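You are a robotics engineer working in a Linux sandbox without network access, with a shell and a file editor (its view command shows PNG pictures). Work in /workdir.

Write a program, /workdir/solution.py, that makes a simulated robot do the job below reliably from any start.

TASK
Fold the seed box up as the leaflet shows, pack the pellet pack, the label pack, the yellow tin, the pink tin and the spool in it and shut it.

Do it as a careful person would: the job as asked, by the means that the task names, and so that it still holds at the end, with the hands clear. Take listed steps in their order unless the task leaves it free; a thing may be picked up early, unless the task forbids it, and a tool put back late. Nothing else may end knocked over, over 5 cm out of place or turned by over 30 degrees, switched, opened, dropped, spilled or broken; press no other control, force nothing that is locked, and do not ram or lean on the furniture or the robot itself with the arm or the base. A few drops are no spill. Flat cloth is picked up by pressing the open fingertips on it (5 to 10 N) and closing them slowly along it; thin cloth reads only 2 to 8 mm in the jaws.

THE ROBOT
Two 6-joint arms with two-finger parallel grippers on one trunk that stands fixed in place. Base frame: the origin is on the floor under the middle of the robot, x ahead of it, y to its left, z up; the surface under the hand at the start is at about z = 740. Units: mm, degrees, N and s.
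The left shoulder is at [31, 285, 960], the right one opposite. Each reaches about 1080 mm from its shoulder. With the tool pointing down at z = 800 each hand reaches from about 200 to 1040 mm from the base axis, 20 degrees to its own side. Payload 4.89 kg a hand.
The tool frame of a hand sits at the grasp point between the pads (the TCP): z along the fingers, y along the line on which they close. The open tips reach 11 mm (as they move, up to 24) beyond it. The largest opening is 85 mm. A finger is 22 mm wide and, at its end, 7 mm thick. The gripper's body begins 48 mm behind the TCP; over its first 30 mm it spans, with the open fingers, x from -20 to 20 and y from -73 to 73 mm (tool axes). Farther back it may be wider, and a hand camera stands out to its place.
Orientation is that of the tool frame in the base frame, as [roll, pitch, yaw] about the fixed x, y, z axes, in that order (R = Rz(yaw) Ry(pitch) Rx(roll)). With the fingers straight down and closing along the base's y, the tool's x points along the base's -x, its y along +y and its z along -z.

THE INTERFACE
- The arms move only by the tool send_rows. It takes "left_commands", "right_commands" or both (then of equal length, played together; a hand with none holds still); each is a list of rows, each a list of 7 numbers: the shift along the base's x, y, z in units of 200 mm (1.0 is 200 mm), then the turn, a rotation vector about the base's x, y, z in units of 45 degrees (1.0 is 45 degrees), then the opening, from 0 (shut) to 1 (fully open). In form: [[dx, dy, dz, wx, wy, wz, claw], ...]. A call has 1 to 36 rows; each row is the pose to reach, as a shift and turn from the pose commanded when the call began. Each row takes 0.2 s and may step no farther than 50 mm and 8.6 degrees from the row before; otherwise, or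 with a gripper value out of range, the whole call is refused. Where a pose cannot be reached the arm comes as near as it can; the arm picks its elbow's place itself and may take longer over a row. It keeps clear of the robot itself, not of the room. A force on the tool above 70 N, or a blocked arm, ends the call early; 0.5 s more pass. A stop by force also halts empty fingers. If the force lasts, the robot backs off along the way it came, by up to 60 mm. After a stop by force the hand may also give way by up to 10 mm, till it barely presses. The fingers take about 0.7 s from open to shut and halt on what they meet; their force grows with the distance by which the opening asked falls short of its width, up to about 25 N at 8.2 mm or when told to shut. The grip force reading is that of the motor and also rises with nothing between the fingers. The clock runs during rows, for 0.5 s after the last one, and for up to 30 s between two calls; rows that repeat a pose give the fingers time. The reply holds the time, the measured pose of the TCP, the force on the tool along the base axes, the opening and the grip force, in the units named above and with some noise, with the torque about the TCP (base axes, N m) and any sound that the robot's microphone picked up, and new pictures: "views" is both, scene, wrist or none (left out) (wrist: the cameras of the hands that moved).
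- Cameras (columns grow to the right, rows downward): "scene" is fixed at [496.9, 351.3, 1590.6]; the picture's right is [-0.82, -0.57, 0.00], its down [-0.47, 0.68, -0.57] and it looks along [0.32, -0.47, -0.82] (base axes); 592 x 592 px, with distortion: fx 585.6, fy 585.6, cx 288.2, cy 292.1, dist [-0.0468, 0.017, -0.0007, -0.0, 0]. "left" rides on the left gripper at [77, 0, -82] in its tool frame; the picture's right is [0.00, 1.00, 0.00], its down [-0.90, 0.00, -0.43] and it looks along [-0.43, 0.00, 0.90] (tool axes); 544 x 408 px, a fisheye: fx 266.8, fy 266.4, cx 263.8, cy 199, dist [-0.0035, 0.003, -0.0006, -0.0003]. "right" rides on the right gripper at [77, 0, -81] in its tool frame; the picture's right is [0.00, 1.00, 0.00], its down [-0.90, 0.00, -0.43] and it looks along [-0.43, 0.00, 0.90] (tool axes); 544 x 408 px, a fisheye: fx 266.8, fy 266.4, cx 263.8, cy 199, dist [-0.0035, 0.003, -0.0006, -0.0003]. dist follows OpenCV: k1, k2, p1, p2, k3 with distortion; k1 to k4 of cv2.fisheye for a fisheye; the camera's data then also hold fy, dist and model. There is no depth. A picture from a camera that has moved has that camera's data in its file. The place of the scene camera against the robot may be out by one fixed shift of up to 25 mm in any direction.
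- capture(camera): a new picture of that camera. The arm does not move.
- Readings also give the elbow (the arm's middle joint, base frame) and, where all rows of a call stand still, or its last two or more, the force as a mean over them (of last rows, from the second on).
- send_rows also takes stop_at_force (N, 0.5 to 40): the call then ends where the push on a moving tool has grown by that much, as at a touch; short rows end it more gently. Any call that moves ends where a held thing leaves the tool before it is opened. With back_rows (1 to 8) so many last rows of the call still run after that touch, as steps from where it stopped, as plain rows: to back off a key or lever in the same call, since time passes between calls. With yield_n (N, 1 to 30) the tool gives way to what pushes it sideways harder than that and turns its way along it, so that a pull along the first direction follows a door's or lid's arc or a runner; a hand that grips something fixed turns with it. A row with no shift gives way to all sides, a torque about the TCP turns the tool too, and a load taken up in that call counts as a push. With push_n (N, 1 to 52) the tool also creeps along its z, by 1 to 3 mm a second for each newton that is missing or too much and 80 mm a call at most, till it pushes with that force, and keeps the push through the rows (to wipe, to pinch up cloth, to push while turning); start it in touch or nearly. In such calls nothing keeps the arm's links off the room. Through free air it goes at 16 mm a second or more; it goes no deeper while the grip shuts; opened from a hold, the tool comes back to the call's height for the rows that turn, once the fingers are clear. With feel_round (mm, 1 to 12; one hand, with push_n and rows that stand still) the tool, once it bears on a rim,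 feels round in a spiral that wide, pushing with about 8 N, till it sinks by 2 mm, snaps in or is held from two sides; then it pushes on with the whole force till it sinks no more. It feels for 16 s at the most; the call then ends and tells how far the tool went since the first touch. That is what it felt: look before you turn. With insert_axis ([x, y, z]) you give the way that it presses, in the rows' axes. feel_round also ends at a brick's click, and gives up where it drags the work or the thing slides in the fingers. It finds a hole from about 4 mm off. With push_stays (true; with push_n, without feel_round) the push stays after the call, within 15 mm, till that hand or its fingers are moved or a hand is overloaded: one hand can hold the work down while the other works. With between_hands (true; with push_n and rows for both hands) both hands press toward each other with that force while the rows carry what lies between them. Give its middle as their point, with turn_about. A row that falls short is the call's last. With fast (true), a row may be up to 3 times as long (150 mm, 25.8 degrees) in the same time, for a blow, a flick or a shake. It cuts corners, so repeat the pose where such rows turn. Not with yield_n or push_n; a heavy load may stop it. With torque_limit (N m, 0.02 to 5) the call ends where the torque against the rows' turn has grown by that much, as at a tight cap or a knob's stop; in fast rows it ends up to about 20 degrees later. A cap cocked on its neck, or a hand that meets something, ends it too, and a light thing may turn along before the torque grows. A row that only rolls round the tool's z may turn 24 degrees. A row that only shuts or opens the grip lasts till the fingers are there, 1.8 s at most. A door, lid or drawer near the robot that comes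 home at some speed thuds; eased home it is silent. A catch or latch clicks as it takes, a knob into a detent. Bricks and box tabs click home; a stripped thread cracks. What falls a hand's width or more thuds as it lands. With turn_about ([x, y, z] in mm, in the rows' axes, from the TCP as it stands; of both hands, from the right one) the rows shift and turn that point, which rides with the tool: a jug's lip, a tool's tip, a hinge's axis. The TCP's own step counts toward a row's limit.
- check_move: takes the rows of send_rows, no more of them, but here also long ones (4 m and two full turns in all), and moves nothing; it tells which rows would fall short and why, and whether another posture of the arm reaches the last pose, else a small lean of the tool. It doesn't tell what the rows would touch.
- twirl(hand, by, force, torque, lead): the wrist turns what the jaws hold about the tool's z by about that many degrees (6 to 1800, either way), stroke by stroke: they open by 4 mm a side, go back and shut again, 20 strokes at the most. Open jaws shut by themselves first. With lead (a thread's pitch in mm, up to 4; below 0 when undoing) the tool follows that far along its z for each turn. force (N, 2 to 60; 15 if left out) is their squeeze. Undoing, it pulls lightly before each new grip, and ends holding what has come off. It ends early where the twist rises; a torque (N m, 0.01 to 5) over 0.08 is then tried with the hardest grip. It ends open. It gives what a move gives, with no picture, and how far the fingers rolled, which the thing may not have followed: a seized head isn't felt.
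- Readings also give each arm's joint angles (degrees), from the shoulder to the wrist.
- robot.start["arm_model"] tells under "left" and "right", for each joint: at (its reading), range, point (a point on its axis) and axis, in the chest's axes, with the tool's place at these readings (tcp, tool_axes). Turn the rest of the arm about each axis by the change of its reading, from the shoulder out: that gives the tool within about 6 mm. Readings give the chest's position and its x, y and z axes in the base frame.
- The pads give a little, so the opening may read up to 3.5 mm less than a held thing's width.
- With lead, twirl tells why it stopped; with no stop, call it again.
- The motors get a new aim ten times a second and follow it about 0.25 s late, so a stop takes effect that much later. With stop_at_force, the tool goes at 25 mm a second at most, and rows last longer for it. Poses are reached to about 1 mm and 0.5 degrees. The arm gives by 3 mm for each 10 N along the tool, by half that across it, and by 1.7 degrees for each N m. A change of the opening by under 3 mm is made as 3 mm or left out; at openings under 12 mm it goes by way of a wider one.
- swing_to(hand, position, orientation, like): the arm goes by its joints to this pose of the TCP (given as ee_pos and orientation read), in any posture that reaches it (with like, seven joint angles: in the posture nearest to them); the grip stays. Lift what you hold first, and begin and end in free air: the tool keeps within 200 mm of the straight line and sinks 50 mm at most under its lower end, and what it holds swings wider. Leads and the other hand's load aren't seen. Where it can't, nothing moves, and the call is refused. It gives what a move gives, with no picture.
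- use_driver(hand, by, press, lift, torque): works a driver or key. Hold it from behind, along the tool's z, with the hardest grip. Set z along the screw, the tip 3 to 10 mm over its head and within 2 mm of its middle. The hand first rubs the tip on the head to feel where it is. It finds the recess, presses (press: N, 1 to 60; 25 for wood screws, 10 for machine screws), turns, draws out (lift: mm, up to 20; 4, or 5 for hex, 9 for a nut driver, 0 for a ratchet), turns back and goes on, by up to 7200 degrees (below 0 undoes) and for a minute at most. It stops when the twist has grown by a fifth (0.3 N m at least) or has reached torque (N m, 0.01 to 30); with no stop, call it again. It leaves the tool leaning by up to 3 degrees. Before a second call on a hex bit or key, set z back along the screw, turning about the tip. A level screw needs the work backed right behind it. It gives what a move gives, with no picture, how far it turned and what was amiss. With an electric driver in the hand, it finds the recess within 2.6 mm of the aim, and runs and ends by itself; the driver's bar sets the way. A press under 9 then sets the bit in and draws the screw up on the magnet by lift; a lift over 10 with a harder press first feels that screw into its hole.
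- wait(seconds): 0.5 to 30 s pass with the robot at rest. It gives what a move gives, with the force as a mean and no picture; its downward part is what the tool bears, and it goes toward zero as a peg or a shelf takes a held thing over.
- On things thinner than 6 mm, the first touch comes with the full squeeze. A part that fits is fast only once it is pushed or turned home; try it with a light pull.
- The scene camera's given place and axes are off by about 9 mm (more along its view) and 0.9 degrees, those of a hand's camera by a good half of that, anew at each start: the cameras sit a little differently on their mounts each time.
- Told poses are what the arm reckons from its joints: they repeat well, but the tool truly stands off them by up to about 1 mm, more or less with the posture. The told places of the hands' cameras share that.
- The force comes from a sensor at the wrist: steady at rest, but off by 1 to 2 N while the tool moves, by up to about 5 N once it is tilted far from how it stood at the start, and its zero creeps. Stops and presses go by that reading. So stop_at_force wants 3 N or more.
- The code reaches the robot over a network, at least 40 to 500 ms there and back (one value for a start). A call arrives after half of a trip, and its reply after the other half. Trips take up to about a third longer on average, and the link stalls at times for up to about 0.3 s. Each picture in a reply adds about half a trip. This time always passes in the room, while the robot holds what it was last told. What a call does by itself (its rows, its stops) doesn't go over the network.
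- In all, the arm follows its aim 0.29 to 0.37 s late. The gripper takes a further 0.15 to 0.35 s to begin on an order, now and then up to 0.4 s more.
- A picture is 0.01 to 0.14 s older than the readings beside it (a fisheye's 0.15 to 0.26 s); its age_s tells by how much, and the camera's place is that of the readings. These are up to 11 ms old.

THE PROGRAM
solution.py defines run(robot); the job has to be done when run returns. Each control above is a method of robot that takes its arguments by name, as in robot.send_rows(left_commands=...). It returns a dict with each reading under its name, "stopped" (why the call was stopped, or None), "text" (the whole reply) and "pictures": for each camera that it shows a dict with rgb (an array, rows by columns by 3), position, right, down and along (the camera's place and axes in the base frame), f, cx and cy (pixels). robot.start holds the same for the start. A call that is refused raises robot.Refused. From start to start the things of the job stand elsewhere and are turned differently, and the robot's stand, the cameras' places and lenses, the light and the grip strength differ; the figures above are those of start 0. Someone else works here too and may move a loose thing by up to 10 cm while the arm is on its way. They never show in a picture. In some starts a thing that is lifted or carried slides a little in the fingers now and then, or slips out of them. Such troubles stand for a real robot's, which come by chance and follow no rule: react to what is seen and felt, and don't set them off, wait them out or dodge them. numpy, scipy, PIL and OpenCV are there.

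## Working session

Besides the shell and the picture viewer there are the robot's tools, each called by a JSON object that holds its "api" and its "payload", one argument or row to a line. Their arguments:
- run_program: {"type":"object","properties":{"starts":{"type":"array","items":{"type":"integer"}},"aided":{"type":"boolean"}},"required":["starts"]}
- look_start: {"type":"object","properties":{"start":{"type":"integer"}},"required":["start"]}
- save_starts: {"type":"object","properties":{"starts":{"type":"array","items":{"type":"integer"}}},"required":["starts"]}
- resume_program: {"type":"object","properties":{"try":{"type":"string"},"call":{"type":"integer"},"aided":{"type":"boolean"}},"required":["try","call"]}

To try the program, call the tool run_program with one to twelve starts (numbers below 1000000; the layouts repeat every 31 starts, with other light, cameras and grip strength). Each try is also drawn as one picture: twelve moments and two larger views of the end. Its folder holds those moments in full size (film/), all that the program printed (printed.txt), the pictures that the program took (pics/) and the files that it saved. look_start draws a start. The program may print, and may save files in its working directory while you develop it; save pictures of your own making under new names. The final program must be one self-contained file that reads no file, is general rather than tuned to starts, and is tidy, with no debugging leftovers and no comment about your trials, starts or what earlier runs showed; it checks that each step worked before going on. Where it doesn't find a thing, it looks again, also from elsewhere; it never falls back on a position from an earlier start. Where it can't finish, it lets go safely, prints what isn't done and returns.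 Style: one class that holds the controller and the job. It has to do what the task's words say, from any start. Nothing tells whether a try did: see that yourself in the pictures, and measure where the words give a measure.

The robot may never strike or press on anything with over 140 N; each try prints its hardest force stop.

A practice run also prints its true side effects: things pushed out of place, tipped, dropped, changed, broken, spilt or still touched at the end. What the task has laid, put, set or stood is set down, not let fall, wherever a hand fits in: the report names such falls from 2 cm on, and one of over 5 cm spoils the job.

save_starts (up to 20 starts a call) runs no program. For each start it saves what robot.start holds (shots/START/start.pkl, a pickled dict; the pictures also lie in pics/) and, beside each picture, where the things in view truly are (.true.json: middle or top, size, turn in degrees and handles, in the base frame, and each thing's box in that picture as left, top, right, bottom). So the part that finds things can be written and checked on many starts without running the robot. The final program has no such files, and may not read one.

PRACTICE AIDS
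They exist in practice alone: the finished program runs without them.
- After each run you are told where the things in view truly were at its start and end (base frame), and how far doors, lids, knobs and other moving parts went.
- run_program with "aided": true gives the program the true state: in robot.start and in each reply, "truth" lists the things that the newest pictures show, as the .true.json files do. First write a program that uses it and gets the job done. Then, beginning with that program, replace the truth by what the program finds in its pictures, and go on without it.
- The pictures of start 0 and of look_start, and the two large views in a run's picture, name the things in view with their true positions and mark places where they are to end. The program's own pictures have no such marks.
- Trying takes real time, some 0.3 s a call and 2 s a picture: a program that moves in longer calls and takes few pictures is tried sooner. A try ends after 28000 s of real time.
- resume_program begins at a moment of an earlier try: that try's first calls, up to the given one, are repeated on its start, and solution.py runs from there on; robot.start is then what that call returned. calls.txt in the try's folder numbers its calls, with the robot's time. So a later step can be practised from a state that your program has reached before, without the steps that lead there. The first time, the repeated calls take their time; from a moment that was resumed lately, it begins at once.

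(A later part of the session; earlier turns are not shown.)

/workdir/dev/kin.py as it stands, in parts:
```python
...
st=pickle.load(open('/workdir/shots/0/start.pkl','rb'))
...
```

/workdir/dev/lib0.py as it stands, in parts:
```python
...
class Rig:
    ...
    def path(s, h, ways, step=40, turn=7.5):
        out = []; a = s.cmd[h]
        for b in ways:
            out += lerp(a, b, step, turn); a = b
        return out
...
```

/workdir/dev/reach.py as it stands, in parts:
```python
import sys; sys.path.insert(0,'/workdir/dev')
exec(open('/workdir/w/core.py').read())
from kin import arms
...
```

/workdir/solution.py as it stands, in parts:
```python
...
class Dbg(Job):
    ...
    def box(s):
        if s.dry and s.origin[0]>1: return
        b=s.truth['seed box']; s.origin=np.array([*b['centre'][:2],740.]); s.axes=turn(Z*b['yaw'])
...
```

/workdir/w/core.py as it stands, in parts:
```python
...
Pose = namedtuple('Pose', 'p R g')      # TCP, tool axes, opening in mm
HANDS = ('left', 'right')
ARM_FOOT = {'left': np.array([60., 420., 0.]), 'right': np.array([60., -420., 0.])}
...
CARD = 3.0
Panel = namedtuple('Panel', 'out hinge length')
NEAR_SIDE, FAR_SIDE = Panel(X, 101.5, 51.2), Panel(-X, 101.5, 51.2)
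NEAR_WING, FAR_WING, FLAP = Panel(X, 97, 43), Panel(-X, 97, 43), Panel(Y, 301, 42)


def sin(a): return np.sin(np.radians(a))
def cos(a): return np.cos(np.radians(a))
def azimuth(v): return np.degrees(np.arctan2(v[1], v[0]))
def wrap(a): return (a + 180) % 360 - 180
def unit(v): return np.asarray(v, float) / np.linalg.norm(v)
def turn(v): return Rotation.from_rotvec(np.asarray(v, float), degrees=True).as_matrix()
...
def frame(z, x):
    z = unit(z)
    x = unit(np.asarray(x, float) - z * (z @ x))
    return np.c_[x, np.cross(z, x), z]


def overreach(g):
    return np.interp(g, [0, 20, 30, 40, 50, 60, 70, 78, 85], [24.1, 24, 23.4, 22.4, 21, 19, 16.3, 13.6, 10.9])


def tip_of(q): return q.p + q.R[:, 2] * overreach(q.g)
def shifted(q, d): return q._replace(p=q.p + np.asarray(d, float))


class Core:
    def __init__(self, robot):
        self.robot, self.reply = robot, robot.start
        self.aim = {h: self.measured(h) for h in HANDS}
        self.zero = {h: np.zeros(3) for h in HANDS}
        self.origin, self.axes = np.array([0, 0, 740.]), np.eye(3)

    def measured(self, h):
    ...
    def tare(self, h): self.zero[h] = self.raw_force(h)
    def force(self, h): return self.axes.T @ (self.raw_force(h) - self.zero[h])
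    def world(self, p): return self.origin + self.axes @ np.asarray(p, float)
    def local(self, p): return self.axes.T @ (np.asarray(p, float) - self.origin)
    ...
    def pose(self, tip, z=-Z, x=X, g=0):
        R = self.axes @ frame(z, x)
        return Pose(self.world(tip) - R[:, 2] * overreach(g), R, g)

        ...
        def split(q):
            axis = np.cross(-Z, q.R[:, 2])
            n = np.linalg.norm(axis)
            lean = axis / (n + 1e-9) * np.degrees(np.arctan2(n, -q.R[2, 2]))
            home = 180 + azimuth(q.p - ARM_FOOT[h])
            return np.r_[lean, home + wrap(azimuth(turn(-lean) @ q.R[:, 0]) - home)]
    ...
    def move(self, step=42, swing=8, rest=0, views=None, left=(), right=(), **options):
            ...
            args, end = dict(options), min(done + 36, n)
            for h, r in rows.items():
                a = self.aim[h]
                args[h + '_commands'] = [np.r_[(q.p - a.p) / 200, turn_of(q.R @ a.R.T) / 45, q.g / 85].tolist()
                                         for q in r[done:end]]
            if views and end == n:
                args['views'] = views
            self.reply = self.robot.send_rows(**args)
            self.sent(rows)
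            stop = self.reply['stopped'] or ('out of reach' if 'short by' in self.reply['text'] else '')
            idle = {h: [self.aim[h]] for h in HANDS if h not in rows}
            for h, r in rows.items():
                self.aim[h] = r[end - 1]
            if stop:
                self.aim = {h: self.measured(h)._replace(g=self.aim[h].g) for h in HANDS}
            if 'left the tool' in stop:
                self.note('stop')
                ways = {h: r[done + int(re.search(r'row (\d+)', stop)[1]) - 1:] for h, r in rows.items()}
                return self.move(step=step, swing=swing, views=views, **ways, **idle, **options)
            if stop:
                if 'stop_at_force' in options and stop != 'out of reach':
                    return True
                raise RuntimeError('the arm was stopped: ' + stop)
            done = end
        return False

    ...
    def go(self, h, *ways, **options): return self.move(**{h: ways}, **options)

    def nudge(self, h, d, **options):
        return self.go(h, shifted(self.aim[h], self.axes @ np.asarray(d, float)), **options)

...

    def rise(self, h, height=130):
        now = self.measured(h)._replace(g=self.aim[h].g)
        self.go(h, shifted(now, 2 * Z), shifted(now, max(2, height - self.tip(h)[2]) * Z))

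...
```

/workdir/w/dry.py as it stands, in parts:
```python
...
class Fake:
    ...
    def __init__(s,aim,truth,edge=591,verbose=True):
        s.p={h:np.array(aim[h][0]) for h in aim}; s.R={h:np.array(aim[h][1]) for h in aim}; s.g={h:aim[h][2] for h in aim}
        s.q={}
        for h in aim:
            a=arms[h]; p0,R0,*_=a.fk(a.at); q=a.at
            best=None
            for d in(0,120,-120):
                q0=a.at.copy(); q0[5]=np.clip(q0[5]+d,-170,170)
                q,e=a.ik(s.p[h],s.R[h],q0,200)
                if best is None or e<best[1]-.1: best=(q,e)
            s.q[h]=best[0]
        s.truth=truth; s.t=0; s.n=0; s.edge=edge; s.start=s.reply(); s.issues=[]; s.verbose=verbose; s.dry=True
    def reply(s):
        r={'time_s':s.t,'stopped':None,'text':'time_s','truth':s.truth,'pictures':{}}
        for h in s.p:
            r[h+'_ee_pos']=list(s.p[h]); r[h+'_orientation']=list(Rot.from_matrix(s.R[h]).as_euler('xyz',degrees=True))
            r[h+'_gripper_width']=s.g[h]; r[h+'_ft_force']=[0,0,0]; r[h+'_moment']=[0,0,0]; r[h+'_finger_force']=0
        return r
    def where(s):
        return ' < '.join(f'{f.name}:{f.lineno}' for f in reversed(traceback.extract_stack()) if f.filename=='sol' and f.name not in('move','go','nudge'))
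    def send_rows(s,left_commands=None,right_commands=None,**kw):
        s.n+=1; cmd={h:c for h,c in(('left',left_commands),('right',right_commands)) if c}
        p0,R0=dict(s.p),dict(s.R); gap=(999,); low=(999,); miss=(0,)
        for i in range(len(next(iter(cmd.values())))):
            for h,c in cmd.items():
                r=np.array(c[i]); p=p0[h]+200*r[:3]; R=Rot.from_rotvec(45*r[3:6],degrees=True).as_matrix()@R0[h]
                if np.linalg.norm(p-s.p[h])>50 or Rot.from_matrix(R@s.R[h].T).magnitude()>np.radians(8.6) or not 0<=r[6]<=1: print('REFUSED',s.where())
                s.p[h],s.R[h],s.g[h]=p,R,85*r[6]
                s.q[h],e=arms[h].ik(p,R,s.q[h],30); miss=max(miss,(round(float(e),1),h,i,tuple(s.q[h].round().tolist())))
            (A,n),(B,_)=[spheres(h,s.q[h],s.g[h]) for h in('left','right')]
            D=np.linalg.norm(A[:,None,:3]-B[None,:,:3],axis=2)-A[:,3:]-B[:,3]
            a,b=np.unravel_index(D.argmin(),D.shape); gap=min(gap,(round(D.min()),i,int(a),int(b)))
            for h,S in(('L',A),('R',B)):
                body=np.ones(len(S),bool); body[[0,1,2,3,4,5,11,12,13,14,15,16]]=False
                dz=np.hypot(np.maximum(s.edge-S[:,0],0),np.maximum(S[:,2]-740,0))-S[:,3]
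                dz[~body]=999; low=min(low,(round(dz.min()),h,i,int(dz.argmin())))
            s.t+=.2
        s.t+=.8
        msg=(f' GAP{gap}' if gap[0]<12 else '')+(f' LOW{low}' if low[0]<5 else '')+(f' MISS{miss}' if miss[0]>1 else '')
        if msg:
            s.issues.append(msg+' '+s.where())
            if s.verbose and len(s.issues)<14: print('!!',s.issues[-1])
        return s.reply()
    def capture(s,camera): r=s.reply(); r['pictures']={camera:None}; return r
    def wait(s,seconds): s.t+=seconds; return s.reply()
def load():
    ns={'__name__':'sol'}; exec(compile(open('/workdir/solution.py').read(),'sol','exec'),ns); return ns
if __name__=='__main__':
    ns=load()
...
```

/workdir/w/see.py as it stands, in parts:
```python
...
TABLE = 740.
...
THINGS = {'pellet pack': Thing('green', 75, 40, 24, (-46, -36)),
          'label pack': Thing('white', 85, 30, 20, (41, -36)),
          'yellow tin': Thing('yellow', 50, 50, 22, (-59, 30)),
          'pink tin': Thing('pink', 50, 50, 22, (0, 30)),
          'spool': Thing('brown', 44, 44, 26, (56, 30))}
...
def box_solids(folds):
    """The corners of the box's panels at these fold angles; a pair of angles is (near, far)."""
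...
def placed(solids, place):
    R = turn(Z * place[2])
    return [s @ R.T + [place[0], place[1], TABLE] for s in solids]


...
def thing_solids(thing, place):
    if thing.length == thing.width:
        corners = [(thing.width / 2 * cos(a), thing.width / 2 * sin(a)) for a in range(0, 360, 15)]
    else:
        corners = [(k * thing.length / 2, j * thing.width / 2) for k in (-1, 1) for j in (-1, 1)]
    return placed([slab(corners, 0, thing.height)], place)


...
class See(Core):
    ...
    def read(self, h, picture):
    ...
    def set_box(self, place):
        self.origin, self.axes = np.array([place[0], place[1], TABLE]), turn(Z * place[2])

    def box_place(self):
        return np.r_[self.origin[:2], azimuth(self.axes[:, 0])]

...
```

```bash
cd /workdir/w; python - <<'E'
s=open('core.py').read()
s=s.replace("""Panel = namedtuple('Panel', 'out hinge length')
NEAR_SIDE, FAR_SIDE = Panel(X, 101.5, 51.2), Panel(-X, 101.5, 51.2)
NEAR_WING, FAR_WING, FLAP = Panel(X, 97, 43), Panel(-X, 97, 43), Panel(Y, 301, 42)
""","""WRIST, REACH = 266, 865                 # fingertips to wrist; the wrist's greatest distance from the arm's foot
Panel = namedtuple('Panel', 'name out hinge length lift_at fold_at rest')
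NEAR_SIDE = Panel('side', X, 101.5, 51.2, 45, 45, 85)
FAR_SIDE = Panel('side', -X, 101.5, 51.2, -25, 25, 85)
NEAR_WING = Panel('wing', X, 97, 43, 275, 275, 95)
FAR_WING = Panel('wing', -X, 97, 43, 202, 275, 95)
FLAP = Panel('flap', Y, 301, 42, -10, -10, 83)


class Failed(Exception):
    pass


class Slipped(Exception):
    pass
""")
s=s.replace("np.array([0, 0, 740.]), np.eye(3)\n","np.array([700, -230, 740.]), turn(180 * Z)\n        self.headroom, self.carrying, self.clicks = 130, False, 0\n")
s=s.replace("""            self.sent(rows)
""","""            self.sent(rows)
            self.clicks += self.reply['text'].count('click')
""")
s=s.replace("""                self.note('stop')
""","""                self.note('stop')
                if self.carrying:
                    raise Slipped
""").replace("raise RuntimeError('the arm","raise Failed('the arm")
i=s.index('    def rise')
s=s[:i]+'''    def rise(self, h, height=None):
        now = self.measured(h)._replace(g=self.aim[h].g)
        self.go(h, shifted(now, 2 * Z), shifted(now, max(2, (height or self.headroom) - self.tip(h)[2]) * Z))

    def route(self, h, q, height=None):
        """Way points to above the pose q that keep to the hand's own side of the box."""
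        ends = [shifted(e, Z * max(0, (height or self.headroom) - self.local(tip_of(e))[2])) for e in (self.aim[h], q)]
        a, b = (self.local(tip_of(e)) for e in ends)
        if abs(a[0] - b[0]) < 60:
            return ends
        lane = max(a[1], b[1], 150) if h == 'right' else min(a[1], b[1], -170)
        return [ends[0], *(shifted(e, self.axes @ Y * (lane - p[1])) for e, p in zip(ends, (a, b))), ends[1]]

    def park(self, h):
        self.rise(h)
        q = self.pose([40, -290 if h == 'left' else 320, self.headroom + 30], x=self.axes.T @ self.aim[h].R[:, 0] + .1 * X)
        self.go(h, q)
'''
open('core.py','w').write(s)
E
cat > job.py <<'E'


class Job(See):
    def note(self,*a): pass

    # Looking

    def look_from(self, h, tip, z=-Z, x=X):
        q = self.pose(tip, z, x)
        self.go(h, shifted(self.aim[h], Z * max(0, self.headroom - self.tip(h)[2])), q, rest=2)
        return self.look(h)

    def survey(self):
        """Find the blank, the table's edge and the five things, and true up both hand cameras on the blank."""
        self.move(rest=2, left=[self.pose([-40, -430, 300])], right=[self.pose([-20, 20, 290])])
        sights = [self.look(h) for h in HANDS]
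        sights += [self.look_from('right', [-70, y, 220], x=[.2, j, 0]) for y, j in ((60, 1), (-10, -1))]
        self.park('right')
        sights += [self.look_from('left', [-70, y, 220], [-.25, 0, -1], [.3, -1, 0]) for y in (-230, -430)]
        place = self.find_blank(sights)
        if place is None or not self.calibrate(sights, place):
            return False
        self.find_edge(sights)
        for name in THINGS:
            self.find_thing(name, sights)
        return True

    def locate_box(self, reach=14):
        self.park('left')
        for tip in ([-20, 60, self.headroom + 120], [-60, 0, self.headroom + 170]):
            sight = self.look_from('right', tip)
            if self.fit_box(sight, reach) or self.fit_box(sight, 40):
                return sight
        raise Failed('the box is not as it should be')

    # Bringing the blank to the table's edge

    def room_at(self, place):
        """The gap between the box, at this place, and the nearest thing."""
        corners = np.vstack([thing_solids(THINGS[n], p)[0] for n, p in self.places.items()] or [[[0, 0, 0]]])
        return gap(placed(box_solids(self.folds), place), corners).min()

    def work_place(self, nearest):
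        """The place, jutting over the table's edge, that is as far left as the things allow."""
        places = [np.array([self.edge + JUT, y, 180.]) for y in range(nearest, -321, -10)]
        return next((p for p in places if self.room_at(p) > 35), places[-1])

    def next_stroke(self, goal):
        now = self.box_place()
        spin = wrap(goal[2] - now[2])
        if abs(spin) > 50:
            pivot = np.array([self.edge + 95, min(goal[1] - 120, -330), 0])
            yaw = now[2] + np.clip(spin, -45, 45) * (np.linalg.norm((self.world(73 * Y) - pivot)[:2]) < 40)
            goal = np.r_[(pivot - turn(Z * yaw) @ Y * 73)[:2], yaw]
        way = np.r_[goal[:2] - now[:2], wrap(goal[2] - now[2])]
        room = lambda d: min(self.room_at(now + d * t) for t in np.linspace(.1, 1, 10))
        if room(way) < min(20, self.room_at(now)):
            way = max((np.array([x, -60, 0.]) for x in (-10, -30, -60)), key=room)
        return way

    def drag(self, way, force=12):
        """Slide and turn the flat blank under one fingertip of each hand."""
        start, steps = self.box_place(), np.linspace(0, 1, 5)
        at = lambda point, t: placed([point], start + way * t)[0]
        ends = {}
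        for h, sign, tilt in (('left', 1, 25), ('right', -1, 10)):
            distance = lambda p: np.linalg.norm((p - ARM_FOOT[h])[:2]) - WRIST * sin(tilt)
            usable = [p for p in DRAG_POINTS if all(at(p, t)[0] > self.edge + 15 and distance(at(p, t)) < REACH for t in steps)]
            if not usable:
                raise Failed('the blank is out of reach')
            point = max(usable, key=lambda p: sign * at(p, .5)[1])
            away = unit((at(point, .5) - ARM_FOOT[h]) * [1, 1, 0])
            ends[h] = point + Z * (CARD + 11 * sin(tilt)), frame(-Z * cos(tilt) + away * sin(tilt), -away)

        def poses(*stations):
            return {h: [Pose(at(p, t) + Z * up - R[:, 2] * overreach(0), R, 0) for t, up in stations] for h, (p, R) in ends.items()}
        self.go('right', *poses((0, 110))['right'])
        self.move(rest=2, **poses((0, 110), (0, 25), (0, 5)))
        for h in HANDS:
            self.tare(h)
        self.move(step=4, rest=2, **poses((0, -force / 2)))
        n = int(max(np.linalg.norm(way[:2]), abs(way[2]) * 4) / 10) + 2
        self.move(rest=1, **poses(*((t, -force / 2) for t in np.arange(1, n + 1) / n)))
        self.note('drag')
        self.move(**poses((1, 4), (1, 120)))
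        self.set_box(start + way / OVERSHOOT)

    def place_blank(self):
        for _ in range(14):
            goal = self.work_place(-230)
            miss = goal - self.box_place()
            if abs(miss[0]) < 3 and abs(wrap(miss[2])) < 1.5 and -12 < miss[1] < 35:
                return
            self.drag(self.next_stroke(goal) * OVERSHOOT)
            self.locate_box(25)
        raise Failed('the blank does not follow the fingers')

    # Folding

    def hold(self, h, x, y, force=25, side=(0, 0), lean=None, tilt=30, g=0):
        if lean is None:
            lean = [.4, -.9, 0] if h == 'left' else [.1, 1, 0]
        lean = unit(lean)
        R = frame(-Z * cos(tilt) - lean * sin(tilt), Y if h == 'left' else -Y)
        q = self.pose([x, y, CARD + abs(R[2, :2]) @ [11, 7]], R[:, 2], R[:, 0], g)
        self.go(h, *self.route(h, q), shifted(q, 20 * Z), shifted(q, 5 * Z), rest=2)
        self.tare(h)
        self.nudge(h, [0, 0, -5 - .35 * force], step=4, rest=2)
        self.press(h, [*side, force])
        self.note('hold', h)

    def behind(self, panel, angle, radius):
        """The right fingertip against the outer face of a panel that stands at this angle."""
        out, along = panel.out, X + Y - abs(panel.out)
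        tilt = np.interp(angle, [55, 95], [30, 0]) if out[0] > 0 else 15 * out[1]
        corner = (out * (panel.hinge + radius * cos(angle) + 1.5 * sin(angle)) + along * panel.fold_at
                  + Z * (1.5 + radius * sin(angle) - 1.5 * cos(angle)))
        tip = corner + 11 * (out * cos(tilt) - Z * sin(tilt))
        return self.pose(tip, -Z * cos(tilt) - out * sin(tilt) - .25 * Y * along[1], abs(out))

    def overfold(self, panel, first, top):
        at = lambda a: self.behind(panel, a, panel.length - 12)
        for a in (first, 65):
            self.go('right', *map(at, np.linspace(a, top, int((top - a) / 8) + 1)), rest=4, step=15)
            self.note('over', 'right')
            self.go('right', *map(at, np.linspace(top, 65, 8)))
        self.go('right', shifted(self.aim['right'], 15 * self.axes @ panel.out))

    def hook_panel(self, panel):
        under = self.behind(panel, -35, panel.length)
        outside_it = shifted(under, 25 * self.axes @ panel.out)
        self.go('right', *self.route('right', outside_it), outside_it, under, rest=1)
        return -25

    def lift_panel(self, panel, force=16):
        h, out, along = 'right', panel.out, X + Y - abs(panel.out)
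        at = lambda d, up: self.pose(out * (panel.hinge + panel.length + 11 + d) + along * panel.lift_at + Z * up, -Z, abs(out))
        self.press('left', 34 * Z - 8 * out)
        self.go(h, *self.route(h, at(7, 5)), at(7, 20), at(7, 5), rest=2)
        self.tare(h)
        self.go(h, at(7, -1.5), at(-4, -1.5), step=3, rest=2)
        self.note('edge', h)
        self.press(h, force * out + 2 * Z, 2)
        squeeze = self.axes.T @ (self.aim[h].p - self.measured(h).p)
        start = shifted(self.aim[h], -squeeze[2] * Z)
        r = panel.length + squeeze @ out
        arc = lambda a: shifted(start, self.axes @ (-out * (r - r * cos(a) + sin(a)) + Z * (r * sin(a) + cos(a))))
        self.go(h, *map(arc, (0, 4, 9, 15, 22, 30, 38, 46, 54, 62)), rest=2)
        self.note('arc')
        first = self.behind(panel, 8, panel.length + 8)
        self.go(h, at(-16, panel.length - 4), at(8, panel.length - 6), shifted(first, 25 * Z), first, step=20)
        return 18

    def fold_panel(self, panel):
        """Fold a side, a wing or the flap so far that it springs back to its upright rest."""
        halves = [panel.out[0] >= 0, panel.out[0] <= 0]
        angle, top = 0, 153 + 1.6 * (panel.rest - 85)
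        for _ in range(3):
            if angle < 20:
                first = self.hook_panel(panel) if panel.out[0] > 0 else self.lift_panel(panel)
            else:
                first = min(angle - 10, 55)
                q = self.behind(panel, first - 10, panel.length + 8)
                self.go('right', *self.route('right', q), q)
            self.overfold(panel, first, top)
            q = self.pose([-20, 150 if panel.name == 'side' else 340, 170], x=[.3, 1, 0])
            self.go('right', *self.route('right', q), q, rest=2)
            angle = self.fold_angle(self.look('right'), panel.name, halves)
            self.note('angle', panel.name, angle)
            if angle > panel.rest - 5:
                return
            if angle > 60:
                top = min(top + 1.3 * (panel.rest - angle), 173)
        raise Failed(f'a {panel.name} of the box does not stay up')

    def fold_sides(self):
        self.park('right')
        self.hold('left', 10, -25, side=(-2, 0))
        self.fold_panel(NEAR_SIDE)
        self.fold_panel(FAR_SIDE)

    def ear_pose(self, h, k, j, a):
        along, out = np.array([-k * sin(a), j * cos(a), 0]), np.array([k * cos(a), j * sin(a), 0])
        x = Y if h == 'right' and j < 0 else X
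        half = 11 * abs(out @ x) + 7 * np.sqrt(1 - (out @ x) ** 2)
        return self.pose([k * 103, j * 83.2, 13] + 44 * along + (half + 1.5) * out, [-.2 * out[0], -.1 if h == 'right' else .1, -1], x)

    def fold_ear(self, h, k, j, top=150, first=-35):
        at = lambda a: self.ear_pose(h, k, j, a)
        self.go(h, *self.route(h, at(first)), at(first))
        self.go(h, *map(at, np.linspace(first, top, int((top - first) / 8))), rest=4, step=15)
        self.go(h, *map(at, np.linspace(top, 55, 8)), shifted(at(55), 110 * Z))
        self.folds['back ear' if j > 0 else 'front ear'][int(k < 0)] = 90

    def erect_side(self, h, k):
        at = lambda x: self.pose([k * x, -60, 36], [0, -.1 if h == 'right' else .1, -1], Y if h == 'right' else X)
        half = 7 if h == 'right' else 11
        self.go(h, *self.route(h, at(135), 90), at(135))
        self.go(h, at(99 + half), step=8, rest=2)
        self.go(h, at(135), shifted(at(135), 90 * Z))

    def fold_ears(self):
        self.rise('left', 25)
        self.hold('left', 40, -45)
        for k, j, top in ((1, 1, 170), (-1, 1, 170), (-1, -1, 162)):
            self.fold_ear('right', k, j, top)
        self.erect_side('right', -1)
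        self.brace_tray()
        self.fold_ear('left', 1, -1, 165)
        self.erect_side('left', 1)

    def brace_tray(self):
        self.park('right')
        self.locate_box()
        self.hold('right', -10, 30, lean=Y, g=50)

    def front_pose(self, x, y, z, tilt, g=0, lean=0):
        """(y, z): tip of the inner pad"""
        R = turn([lean, 0, 0]) @ frame([-sin(tilt), 0, -cos(tilt)], X)
        return self.pose(np.array([x, y, z]) - (Y * cos(lean) + Z * sin(lean)) * g / 2, R[:, 2], R[:, 0], g)

    def hook_front(self, hinge=-86.6, radius=38, top=85):
        h = 'left'

        def at(a):
            z = 1.5 + radius * sin(a) - 8 * cos(a)
            return self.front_pose(np.interp(z, [-12, 10], [93, 82]), hinge - radius * cos(a) - 9 * sin(a),
                                   z - 5 * cos(a), np.interp(a, [25, 90], [55, 25]))
        first = -np.degrees(7 / radius)
        out = 35 * self.axes @ X
        self.go(h, shifted(at(first), out + 140 * Z), shifted(at(first), out), rest=1)
        self.go(h, at(first), step=8, rest=1)
        self.go(h, *map(at, np.linspace(first, top, 20)), rest=5)
        self.go(h, *map(at, np.linspace(top, 25, 8)), shifted(at(25), out), shifted(at(25), out + 110 * Z))
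        self.folds['front'][:] = 48

    def roll_front(self):
        h = 'left'
        at = lambda y, z, lean, g=52: self.front_pose(52, y, z, 10, g, lean)
        self.go(h, *self.route(h, at(-180, 62, 25)), at(-180, 62, 25))
        self.tare(h)
        self.go(h, at(-145, 78, 25), at(-115, 90, 25), at(-95, 92, 25), step=10)
        for w in [(-81, 91, 25), (-68, 84, 25), (-55, 73, 25), (-47, 63, 22), (-43, 52, 17), (-43, 42, 12), (-46, 31, 6), (-51, 22, 0),
                  (-58, 14, 0), (-64, 10, 0), (-65, 8, 0, 26)]:
            self.go(h, at(*w), step=5, rest=2); self.note(w, h)
            if np.linalg.norm(self.force(h)) > 22:
                raise Failed('the front wall jams')
        self.rise('right', 20)
        self.go(h, at(-81, 8, 0, 0), rest=5, step=2); self.note('shut', h)
        self.go(h, self.aim[h]._replace(g=30), rest=3)
        self.rise(h, 80)

    def click_front(self):
        h = 'left'
        q = self.pose([30, -82.5, 58], [-.2, .1, -1])
        self.go(h, shifted(q, 25 * Z), shifted(q, 4 * Z), rest=3)
        self.tare(h)
        self.nudge(h, -17 * Z, step=3, rest=2)
        self.press(h, 26 * Z, mask=Z); self.note('rim', h)
        self.rise(h)

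    def fold_front(self):
        self.rise('right')
        self.brace_tray()
        self.hook_front()
        self.rise('right')
        self.brace_tray()
        self.clicks = 0
        self.roll_front()
        self.click_front()
        self.rise('right')
        for name, angle in (('side', 89.5), ('front', 89.5), ('rim', 86), ('liner', 94)):
            self.folds[name][:] = angle
        self.locate_box()
        if self.clicks < 2:
            raise Failed('the tabs of the front wall have not clicked home')

    def slide_tray(self, goal):
        h = 'left'
        self.park('right')
        q = self.pose([40, -83.3, 22], [-.2, 0, -1], X, 35)
        self.go(h, *self.route(h, q, 90), q)
        self.go(h, q._replace(g=0), rest=4)
        self.set_box(goal)
        self.go(h, self.pose([40, -83.3, 20], [-.2, 0, -1]), step=10, swing=3, rest=2)
        self.go(h, self.aim[h]._replace(g=24), rest=3)
        self.locate_box()

    def fold_lid_edges(self):
        self.slide_tray(self.work_place(-140))
        self.go('right', self.pose([0, 400, 200]))
        self.hold('left', -10, 200, lean=[.6, -.8, 0], tilt=35, side=(-2, 0))
        for panel in (NEAR_WING, FAR_WING, FLAP):
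            self.fold_panel(panel)

    def behind_lid(self, x, angle, radius=145, up=1):
        """The right fingertip against the outer face of the lid, at the summed angle of back wall and lid."""
        wall = min(angle, 90) if up > 0 else np.interp(angle, [0, 45, 140], [0, 45, 90])
        along, out = np.array([0, cos(angle), sin(angle)]), np.array([0, sin(angle), -cos(angle)])
        hinge = np.array([x, 86.6 + 51 * cos(wall), 1.5 + 51 * sin(wall)])
        tilt = np.interp(angle, [50, 150], [50, 25])
        z, top = np.array([0, -sin(tilt), -cos(tilt)]), np.array([0, -cos(tilt), sin(tilt)])
        gap = 1.5 + 20 * max(0, np.tan(np.radians(90 - tilt - angle)) if angle < 60 else 0)
        if up > 0:
            return self.pose(hinge + radius * along + (gap + 2 + 7 * abs(out @ top)) * out, z - .25 * X, X)
        return self.pose(hinge + radius * along + (gap + 11 * abs(out @ top)) * out, z, -top)

    def raise_back(self):
        h = 'right'
        self.rise('left')
        self.hold('left', 0, -25)
        at = lambda a: self.behind_lid(88, a)
        start = shifted(at(-3), 40 * self.axes @ Y)
        self.go(h, *self.route(h, start), shifted(start, 30 * Z), start, at(-3), step=30, rest=1)
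        self.go(h, *map(at, np.linspace(0, 105, 26)), rest=8)
        self.go(h, *map(at, np.linspace(100, 25, 12)), shifted(at(25), 70 * self.axes @ Y), shifted(at(25), 90 * self.axes @ Y + 140 * Z))
        self.rise('left')
        self.folds['back'][:], self.folds['lid'][:] = 38, 1
        self.headroom = 220
        self.locate_box()

    # Packing

    def room_for(self, name, points):
        return min([gap(thing_solids(THINGS[n], p), points).min() for n, p in self.places.items() if n != name] + [15])

    def grasp(self, name):
        """The side from which the left hand leans over the thing, the room for its fingers and the reach it lacks."""
        thing, spot = THINGS[name], np.r_[self.places[name][:2], TABLE]
        home = azimuth(ARM_FOOT['left'] - spot)
        if thing.length == thing.width:
            bearings = home + np.array([0, 20, -20, 40, -40, 60, -60, 85, -85])
        else:
            bearings = [home + wrap(2 * (self.places[name][2] - home)) / 2]
        fingers = np.array([(x, j * (thing.width / 2 + 15), 0) for x in (-12, 0, 20) for j in (-1, 1)])
        room, bearing = max(((self.room_for(name, spot + fingers @ turn(Z * b).T), b) for b in bearings), key=lambda c: min(c[0], 5))
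        lean = turn(Z * bearing) @ X
        return lean, room, np.linalg.norm((spot + lean * WRIST * sin(TILT) - ARM_FOOT['left'])[:2]) - REACH

    def lane(self, name, length):
        """The free way, and its room, along which a thing can be drawn toward the left arm."""
        spot = np.r_[self.places[name][:2], TABLE]
        corners = thing_solids(THINGS[name], self.places[name])[0]
        ways = [turn(Z * a) @ unit((ARM_FOOT['left'] - spot) * [1, 1, 0]) * length / cos(a) for a in (0, 15, -15, 30, -30, 45, -45)]
        rooms = [self.room_for(name, np.vstack([corners + way * t for t in np.linspace(.2, 1, 8)])) for way in ways]
        return ways[np.argmax(rooms)], max(rooms)

    def easy(self, name):
        _, room, lack = self.grasp(name)
        return room >= 5 if lack < 0 else self.lane(name, lack + 30)[1] >= 15

    def draw_near(self, name, length):
        h, spot = 'left', np.r_[self.places[name][:2], TABLE + THINGS[name].height]
        away = unit((spot - ARM_FOOT[h]) * [1, 1, 0])
        R = frame(-Z * cos(45) + away * sin(45), np.cross(Z, away))
        q = Pose(spot + 3 * away + 5 * Z - R[:, 2] * overreach(0), R, 0)
        self.go(h, shifted(q, 60 * Z - 40 * away), shifted(q, 20 * Z), shifted(q, 5 * Z), rest=2)
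        self.go(h, shifted(q, -3 * Z), step=4, rest=1); self.note('on top', h)
        way = self.lane(name, length)[0]
        self.go(h, shifted(self.aim[h], way), step=12, rest=1)
        self.go(h, shifted(self.aim[h], 70 * Z))
        self.places[name][:2] += way[:2]

    def search(self, name):
        """Look for a thing from high above and from several sides."""
        for x, y, j in ((720, 150, 0), (780, 250, -1), (780, 50, -1), (680, -50, 0), (700, 420, -1)):
            sight = self.look_from('left', self.local([x, y, TABLE + 260]), [-.2, 0, -1], [.3 + (j == 0), j, 0])
            if self.find_thing(name, [sight]):
                return
        raise Failed(f'the {name} is not to be seen')

    def fetch(self, name):
        h, thing = 'left', THINGS[name]
        for _ in range(8):
            if name not in self.places:
                self.search(name)
            lean, _, lack = self.grasp(name)
            spot = np.r_[self.places[name][:2], TABLE]
            R = frame(-Z * cos(TILT) - lean * sin(TILT), lean)
            at = lambda tip, g: Pose(tip - R[:, 2] * overreach(g), R, g)
            above = spot + 75 * Z + 10 * lean + unit((ARM_FOOT[h] - spot) * [1, 1, 0]) * max(0, lack)
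            self.go(h, at(above, 85), rest=2)
            if not self.find_thing(name, [self.look(h)]):
                del self.places[name]
                continue
            if np.linalg.norm(self.places[name][:2] - spot[:2]) > 15:
                continue
            lean, _, lack = self.grasp(name)
            if lack > 0:
                self.draw_near(name, lack + 30)
                continue
            R = frame(-Z * cos(TILT) - lean * sin(TILT), lean)
            tip = np.r_[self.places[name][:2], TABLE + GRIP_HEIGHT] - 3 * lean
            self.go(h, at(tip + 30 * Z, thing.width + 16), rest=1)
            if not self.go(h, at(tip, thing.width + 16), step=5, stop_at_force=6):
                self.go(h, self.aim[h]._replace(g=thing.width - 6), rest=4)
                self.note('gripped', h)
                if abs(self.measured(h).g - thing.width + 1) < 3.5:
                    return
            self.go(h, self.aim[h]._replace(g=thing.width + 20), rest=3)
            self.rise(h, 80)
        raise Failed(f'the {name} cannot be picked up')

    def stow(self, name):
        h, thing = 'left', THINGS[name]
        g = self.aim[h].g
        at = lambda x, y, up: self.pose([x - 3, y, GRIP_HEIGHT + up], [-sin(TILT), 0, -cos(TILT)], X, g)
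        x, y = thing.slot
        lifted = shifted(self.aim[h], 36 * Z)
        clear = shifted(lifted, self.axes @ Y * min(0, -160 - self.tip(h)[1]))
        self.go(h, lifted, clear, at(x, -160, 36), at(x, -145, 64), at(x, y, 64))
        self.go(h, at(x, y, 55), rest=1)
        for shift in (0, 6, -6):
            self.go(h, at(x + shift, y, 55))
            self.go(h, at(x + shift, y, -3), step=5, stop_at_force=4)
            self.note('set down', h)
            if self.tip(h)[2] < GRIP_HEIGHT + CARD + 10:
                break
        self.carrying = False
        self.go(h, self.aim[h]._replace(g=thing.width + 9), rest=3)
        self.rise(h, 100)
        self.go(h, shifted(self.aim[h], self.axes @ Y * (-170 - y)))

    def pack(self):
        self.park('right')
        self.headroom, waiting = 110, list(THINGS)
        for _ in range(len(THINGS) + 6):
            for name in waiting:
                if name not in self.places:
                    self.search(name)
            nearest = min(waiting, key=lambda n: np.linalg.norm(self.places[n][:2] - ARM_FOOT['left'][:2]))
            name = next(filter(self.easy, waiting), nearest)
            self.fetch(name)
            del self.places[name]
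            try:
                self.carrying = True
                self.stow(name)
                waiting.remove(name)
            except Slipped:
                self.carrying = False
                self.rise('left')
            if not waiting:
                self.headroom = 220
                return
        raise Failed('things keep slipping out of the fingers')

    # Shutting

    def shut(self):
        self.locate_box()
        at = lambda a: self.behind_lid(10, a, 110, -1)
        start = shifted(at(35), 80 * self.axes @ Y)
        self.go('right', shifted(start, 60 * self.axes @ Y + 170 * Z), shifted(start, 40 * self.axes @ Y + 40 * Z), start, at(35))
        horn = self.pose([0, -87, 56.5], [0, .18, -1], -Y)
        self.go('left', shifted(horn, 60 * Z), shifted(horn, 20 * Z), shifted(horn, 5 * Z), rest=2)
        self.tare('left')
        self.nudge('left', -11 * Z, step=4, rest=2)
        self.press('left', [0, 0, 18])
        self.go('right', *map(at, np.linspace(35, 135, 26)), rest=2)
        self.tare('right')
        for first, last in ((135, 150), (150, 160), (160, 170)):
            self.go('right', *map(at, np.linspace(first, last, 5)), rest=2); self.note(last)
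            if np.linalg.norm(self.force('right')) > 12:
                raise Failed('the lid jams')
        self.nudge('left', [0, -5, 14])
        self.nudge('left', [40, -150, 70])
        self.go('right', at(183), step=4, rest=2)
        self.press('right', 7 * Z, mask=Z); self.note('lid down', 'right')
        for _ in range(3):
            self.robot.wait(seconds=30)
        self.nudge('right', 25 * Z, step=2, rest=2)
        self.headroom = 130
        for name, angle in (('back', 88), ('lid', 92), ('flap', 88)):
            self.folds[name][:] = angle
        self.locate_box()
        self.fit_box(self.look_from('right', [70, 20, 150], [-.3, 0, -1]))

    STEPS = ('survey', 'place_blank', 'fold_sides', 'fold_ears', 'fold_front', 'fold_lid_edges', 'raise_back', 'pack', 'shut')
E
python - <<'E'
s=open('/workdir/w/core.py').read()
s=s.replace("Panel = namedtuple","""JUT = 72                                # from the table's edge to the middle of the tray while it is folded
OVERSHOOT = 1.12                        # the blank lags behind the fingertips that drag it
DRAG_POINTS = [np.array([k * x, y, 0.]) for x, y in ((0, -168), (60, -168), (0, -112), (60, -112), (127, -50), (127, 50), (70, 0),
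                                                    (60, 112), (118, 235), (60, 220), (0, 220), (60, 270), (0, 270)) for k in (-1, 1)]
TILT, GRIP_HEIGHT = 20, 9               # the lean of the hand and the height of its tips as it picks a thing up
Panel = namedtuple""",1)
open('/workdir/w/core.py','w').write(s)
E
cat > dbg.py <<'E'

np.set_printoptions(precision=1, suppress=True, linewidth=200)
import pickle,os,glob
class Dbg(Job):
    loud=set()
    def __init__(s, robot):
        super().__init__(robot); s.n=0; s.truth={}; s.seen={}; s.see(s.reply); s.stage=None; s.tag=None
        s.dry=getattr(robot,'dry',None) is True
        if s.dry:
            if robot.state: s.__dict__.update({k:v for k,v in robot.state.items() if k not in('aim','dry')})
            return
        val=lambda f: np.array(list(map(float,os.path.basename(f)[:-4].split('_'))))
        if s.reply['time_s']>1:
            near=[f for f in glob.glob('/workdir/w/st/*.pkl') if (abs(val(f)-val(s.key()))<[.9,25,25]).all()]
            if not near: raise SystemExit('no state for '+s.key())
            d=pickle.load(open(max(near,key=os.path.getmtime),'rb')); s.aim={h:Pose(*q) for h,q in d.pop('aim').items()}
            s.__dict__.update(d); s.see(s.reply); print('state loaded')
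        else:
            p=np.array(s.reply['left_ee_pos'])
            s.tag=min(range(31),key=lambda k:np.abs(p-pickle.load(open(f'/workdir/shots/{k}/start.pkl','rb'))['left_ee_pos']).sum())
    def key(s): return '/workdir/w/st/%.1f_%.0f_%.0f.pkl'%(s.reply['time_s'],sum(s.reply['left_ee_pos'])*10,sum(s.reply['right_ee_pos'])*10)
    def state(s):
        d={k:v for k,v in s.__dict__.items() if k not in('robot','reply','aim','dry')}; d['aim']={h:tuple(q) for h,q in s.aim.items()}; return d
    def save(s):
        if not s.dry: pickle.dump(s.state(),open(s.key(),'wb'))
    def move(s,**kw):
        try: return super().move(**kw)
        finally: s.save()
    def see(s,r):
        s.seen={x['name'].replace('seed box ',''):x for x in r.get('truth') or []}; s.truth.update(s.seen)
    def sent(s,rows):
        s.n+=1; s.see(s.reply)
        known=('stopped in','time_s','left_','right_','chest','left joints allow','right joints allow')
        extra=[l for l in s.reply['text'].split('\n') if not l.startswith(known)]
        if extra or s.reply['stopped']: s.log(f'#{s.n} >>',' / '.join(extra)[:200], str(s.reply['stopped'] or '')[:70])
    def log(s,*a):
        if s.dry: return
        with open(f'/workdir/w/log/{RUN}_{s.tag}.txt','a') as f: print(*a,file=f)
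    def look(s,h):
        r=s.robot.capture(camera=h); s.n+=1; s.see(r); s.reply={**s.reply,'time_s':r.get('time_s',s.reply['time_s'])}
        pickle.dump(dict(h=h,picture=r['pictures'][h],seen=s.seen,state=s.state()),open(f'/workdir/w/log/{RUN}_{s.tag}_{s.n:03d}.pkl','wb'))
        s.angles(); return s.read(h,r['pictures'][h])
    def error(s):
        b=s.seen.get('seed box') or s.truth.get('seed box')
        if not b: return ''
        e=s.box_place()-[*b['centre'][:2],b['yaw']]; e[2]=wrap(e[2]); return e
    def note(s,tag,*a):
        if s.dry: return
        t=f'#{s.n} {tag} t={s.reply["time_s"]:.0f}'
        if tag=='calibrated': return s.log(t,'err',s.error(),'in %.2f'%np.mean(abs(a[0])<1),*s.mount.values())
        if tag=='fit':
            b=s.seen.get('seed box'); e=a[2][:3]-[*b['centre'][:2],b['yaw']] if b else np.zeros(3); e[2]=wrap(e[2])
            return s.log(t,'good',a[0],'stray',a[1],'err',e if b else '?',' '.join(f'{n}{h}={v:.0f}' for (n,h),v in zip(a[3],a[2][3:])))
        if tag=='thing':
            b=s.seen.get(a[0]); e=np.array(a[2])-[*b['centre'][:2],b['yaw']] if b and a[2] else '?'
            if not isinstance(e,str): e[2]=wrap(2*e[2])/2*('pack' in a[0])
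            return s.log(t,a[0],'%.2f'%a[1],np.array(a[2]),'err',e)
        if tag=='angle': return s.log(t,a[0],'%.1f'%a[1])
        for h in a or HANDS:
            m=s.measured(h)
            t+=f' | {h[0].upper()} {s.tip(h)} e{s.axes.T@(m.p-s.aim[h].p)} F{s.force(h)} g{m.g:.1f}'
        s.log(t)
    def press(s,*a,**k):
        if not s.dry: return super().press(*a,**k)
    def angles(s):
        ab=lambda n: ''.join(w[0] for w in n.split()).upper() if ' ' in n else n
        b=s.seen.get('seed box')
        s.log(f'   look {s.n}',' '.join(f'{ab(n)}={x["now"]:.0f}' for n,x in sorted(s.seen.items()) if 'now' in x and abs(x['now'])>=.5),('box',b['centre'],b['yaw'],b['tilt']) if b else '')
    def steps(s,first=None,last=None):
        names=list(s.STEPS); names=names[names.index(first or names[0]):names.index(last or names[-1])+1]
        for n in names:
            s.save(); s.log(f'=== {n} after call {s.n} t={s.reply["time_s"]:.1f} edge={s.edge}')
            try:
                if getattr(s,n)() is False: raise Failed(n)
            except Failed as e:
                s.log('FAILED',n,e); print('FAILED',n,e); return
        s.save(); s.log(f'=== end after call {s.n} t={s.reply["time_s"]:.1f}')
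E
mkdir -p log
cat > mk.sh <<'E'
#!/bin/bash
cd /workdir/w; n=$(ls ../runs | tail -1 | cut -c1-3); printf "RUN='%03d'\n" $((10#$n+1)) > run_id.py; cat core.py see.py job.py run_id.py dbg.py "$@" > ../solution.py; cat run_id.py
E
cat > t.py <<'E'
def run(robot):
    Dbg(robot).steps()
E
python - <<'E'
s=open('dry.py').read()
i=s.index("if __name__")
s=s[:i].replace("""            (A,n),(B,_)=""","""                w=p-242*R[:,2]-[60,420 if h=='left' else -420,0]
                if np.hypot(*w[:2])>878: miss=max(miss,(round(np.hypot(*w[:2])),h,i,'far'))
            (A,n),(B,_)=""").replace("s.verbose and len(s.issues)<14","s.verbose")+'''def layout(k):
    import json
    T={}
    for c in('scene','left','right'):
        for t in json.load(open(f'/workdir/shots/{k}/pics/000_{c}.true.json'))['things']: T[t['name']]=t
    return T
def simulate(k,first=None,last=None):
    ns=load(); T=layout(k); st=pickle.load(open(f'/workdir/shots/{k}/start.pkl','rb')); edge=640 if k in(6,22,24,30) else 590
    r=Fake({h:(st[h+'_ee_pos'],Rot.from_euler('xyz',st[h+'_orientation'],degrees=True).as_matrix(),85) for h in('left','right')},[],edge,False); r.state=None
    place=lambda n: np.array([*T[n]['centre'][:2],T[n]['yaw']],float)
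    class Sim(ns['Dbg']):
        def look(s,h): return None
        def find_blank(s,sights): return place('seed box')
        def calibrate(s,sights,p): s.set_box(p); return True
        def find_edge(s,sights): s.edge=edge
        def find_thing(s,n,sights): s.places.setdefault(n,place(n)); return True
        def fit_box(s,*a): return True
        def fold_angle(s,sight,n,halves): s.folds[n]=np.where(halves,90.,s.folds[n]); return 95
        def click_front(s): super().click_front(); s.clicks=2
        def drag(s,way): r.notes.append(f'{np.round(way).astype(int)}r{min(s.room_at(s.box_place()+way*t/1.12) for t in np.linspace(0,1,11)):.0f}'); super().drag(way)
        def draw_near(s,n,l): r.notes.append(f'draw {n[:3]} {l:.0f} r{s.lane(n,l)[1]:.0f}'); super().draw_near(n,l)
        def stow(s,n): r.notes.append(n[:3]); super().stow(n)
        def slide_tray(s,g): r.notes.append(f'y{s.origin[1]:.0f}>{g[1]:.0f}'); super().slide_tray(g)
        def measured(s,h):
            q=super().measured(h)
            return q._replace(g=q.g+5) if getattr(s,'stage',0)=='fetch' else q
        def fetch(s,n): s.stage='fetch'; r.notes.append(f'r{s.grasp(n)[1]:.0f}'); super().fetch(n); s.stage=None
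    r.notes=[]; Sim(r).steps(first,last)
    return f'{k}: {r.n} calls {r.t:.0f}s '+' '.join(r.notes)+''.join('\\n    !!'+i[:150] for i in r.issues[:int(os.environ.get("N",12))])
if __name__=='__main__':
    if sys.argv[1]=='L':
        from multiprocessing import Pool
        ks=list(map(int,sys.argv[2:])) or range(31)
        for o in Pool().imap(simulate,ks): print(o,flush=True)
    else:
        ns=load(); t=float(sys.argv[1])
        f=max([f for f in glob.glob('/workdir/w/st/*.pkl') if abs(float(os.path.basename(f).split('_')[0])-t)<.35],key=os.path.getmtime)
        d=pickle.load(open(f,'rb')); r=Fake(d['aim'],[]); r.state=d
        ns['run'](r); print('dry done',r.n,'calls',round(r.t),'s')
'''
open('dry.py','w').write(s)
E
./mk.sh t.py; nproc; export OMP_NUM_THREADS=1; time N=40 python dry.py L 9
```

```text
RUN='037'
2
9: 237 calls 719s [-101    6    8]r39 y-240>-140 r15 pel r15 lab r15 yel r15 draw pin 70 r15 pin r15 spo
    !! GAP(6, 21, 32, 20) overfold:609 < fold_panel:650 < fold_sides:664 < steps:1038
    !! GAP(6, 0, 32, 20) overfold:611 < fold_panel:650 < fold_sides:664 < steps:1038
    !! GAP(6, 10, 32, 20) overfold:609 < fold_panel:650 < fold_sides:664 < steps:1038
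    !! GAP(6, 0, 32, 20) overfold:611 < fold_panel:650 < fold_sides:664 < steps:1038
    !! GAP(-13, 16, 9, 20) fold_ear:676 < fold_ears:691 < steps:1038
    !! GAP(-13, 4, 9, 20) fold_ear:677 < fold_ears:691 < steps:1038
    !! GAP(7, 21, 32, 20) overfold:609 < fold_panel:650 < fold_lid_edges:779 < steps:1038
    !! GAP(7, 1, 32, 20) overfold:611 < fold_panel:650 < fold_lid_edges:779 < steps:1038
    !! GAP(7, 10, 32, 20) overfold:609 < fold_panel:650 < fold_lid_edges:779 < steps:1038
    !! GAP(7, 1, 32, 20) overfold:611 < fold_panel:650 < fold_lid_edges:779 < steps:1038
real	0m3.363s
user	0m3.151s
sys	0m0.092s
```

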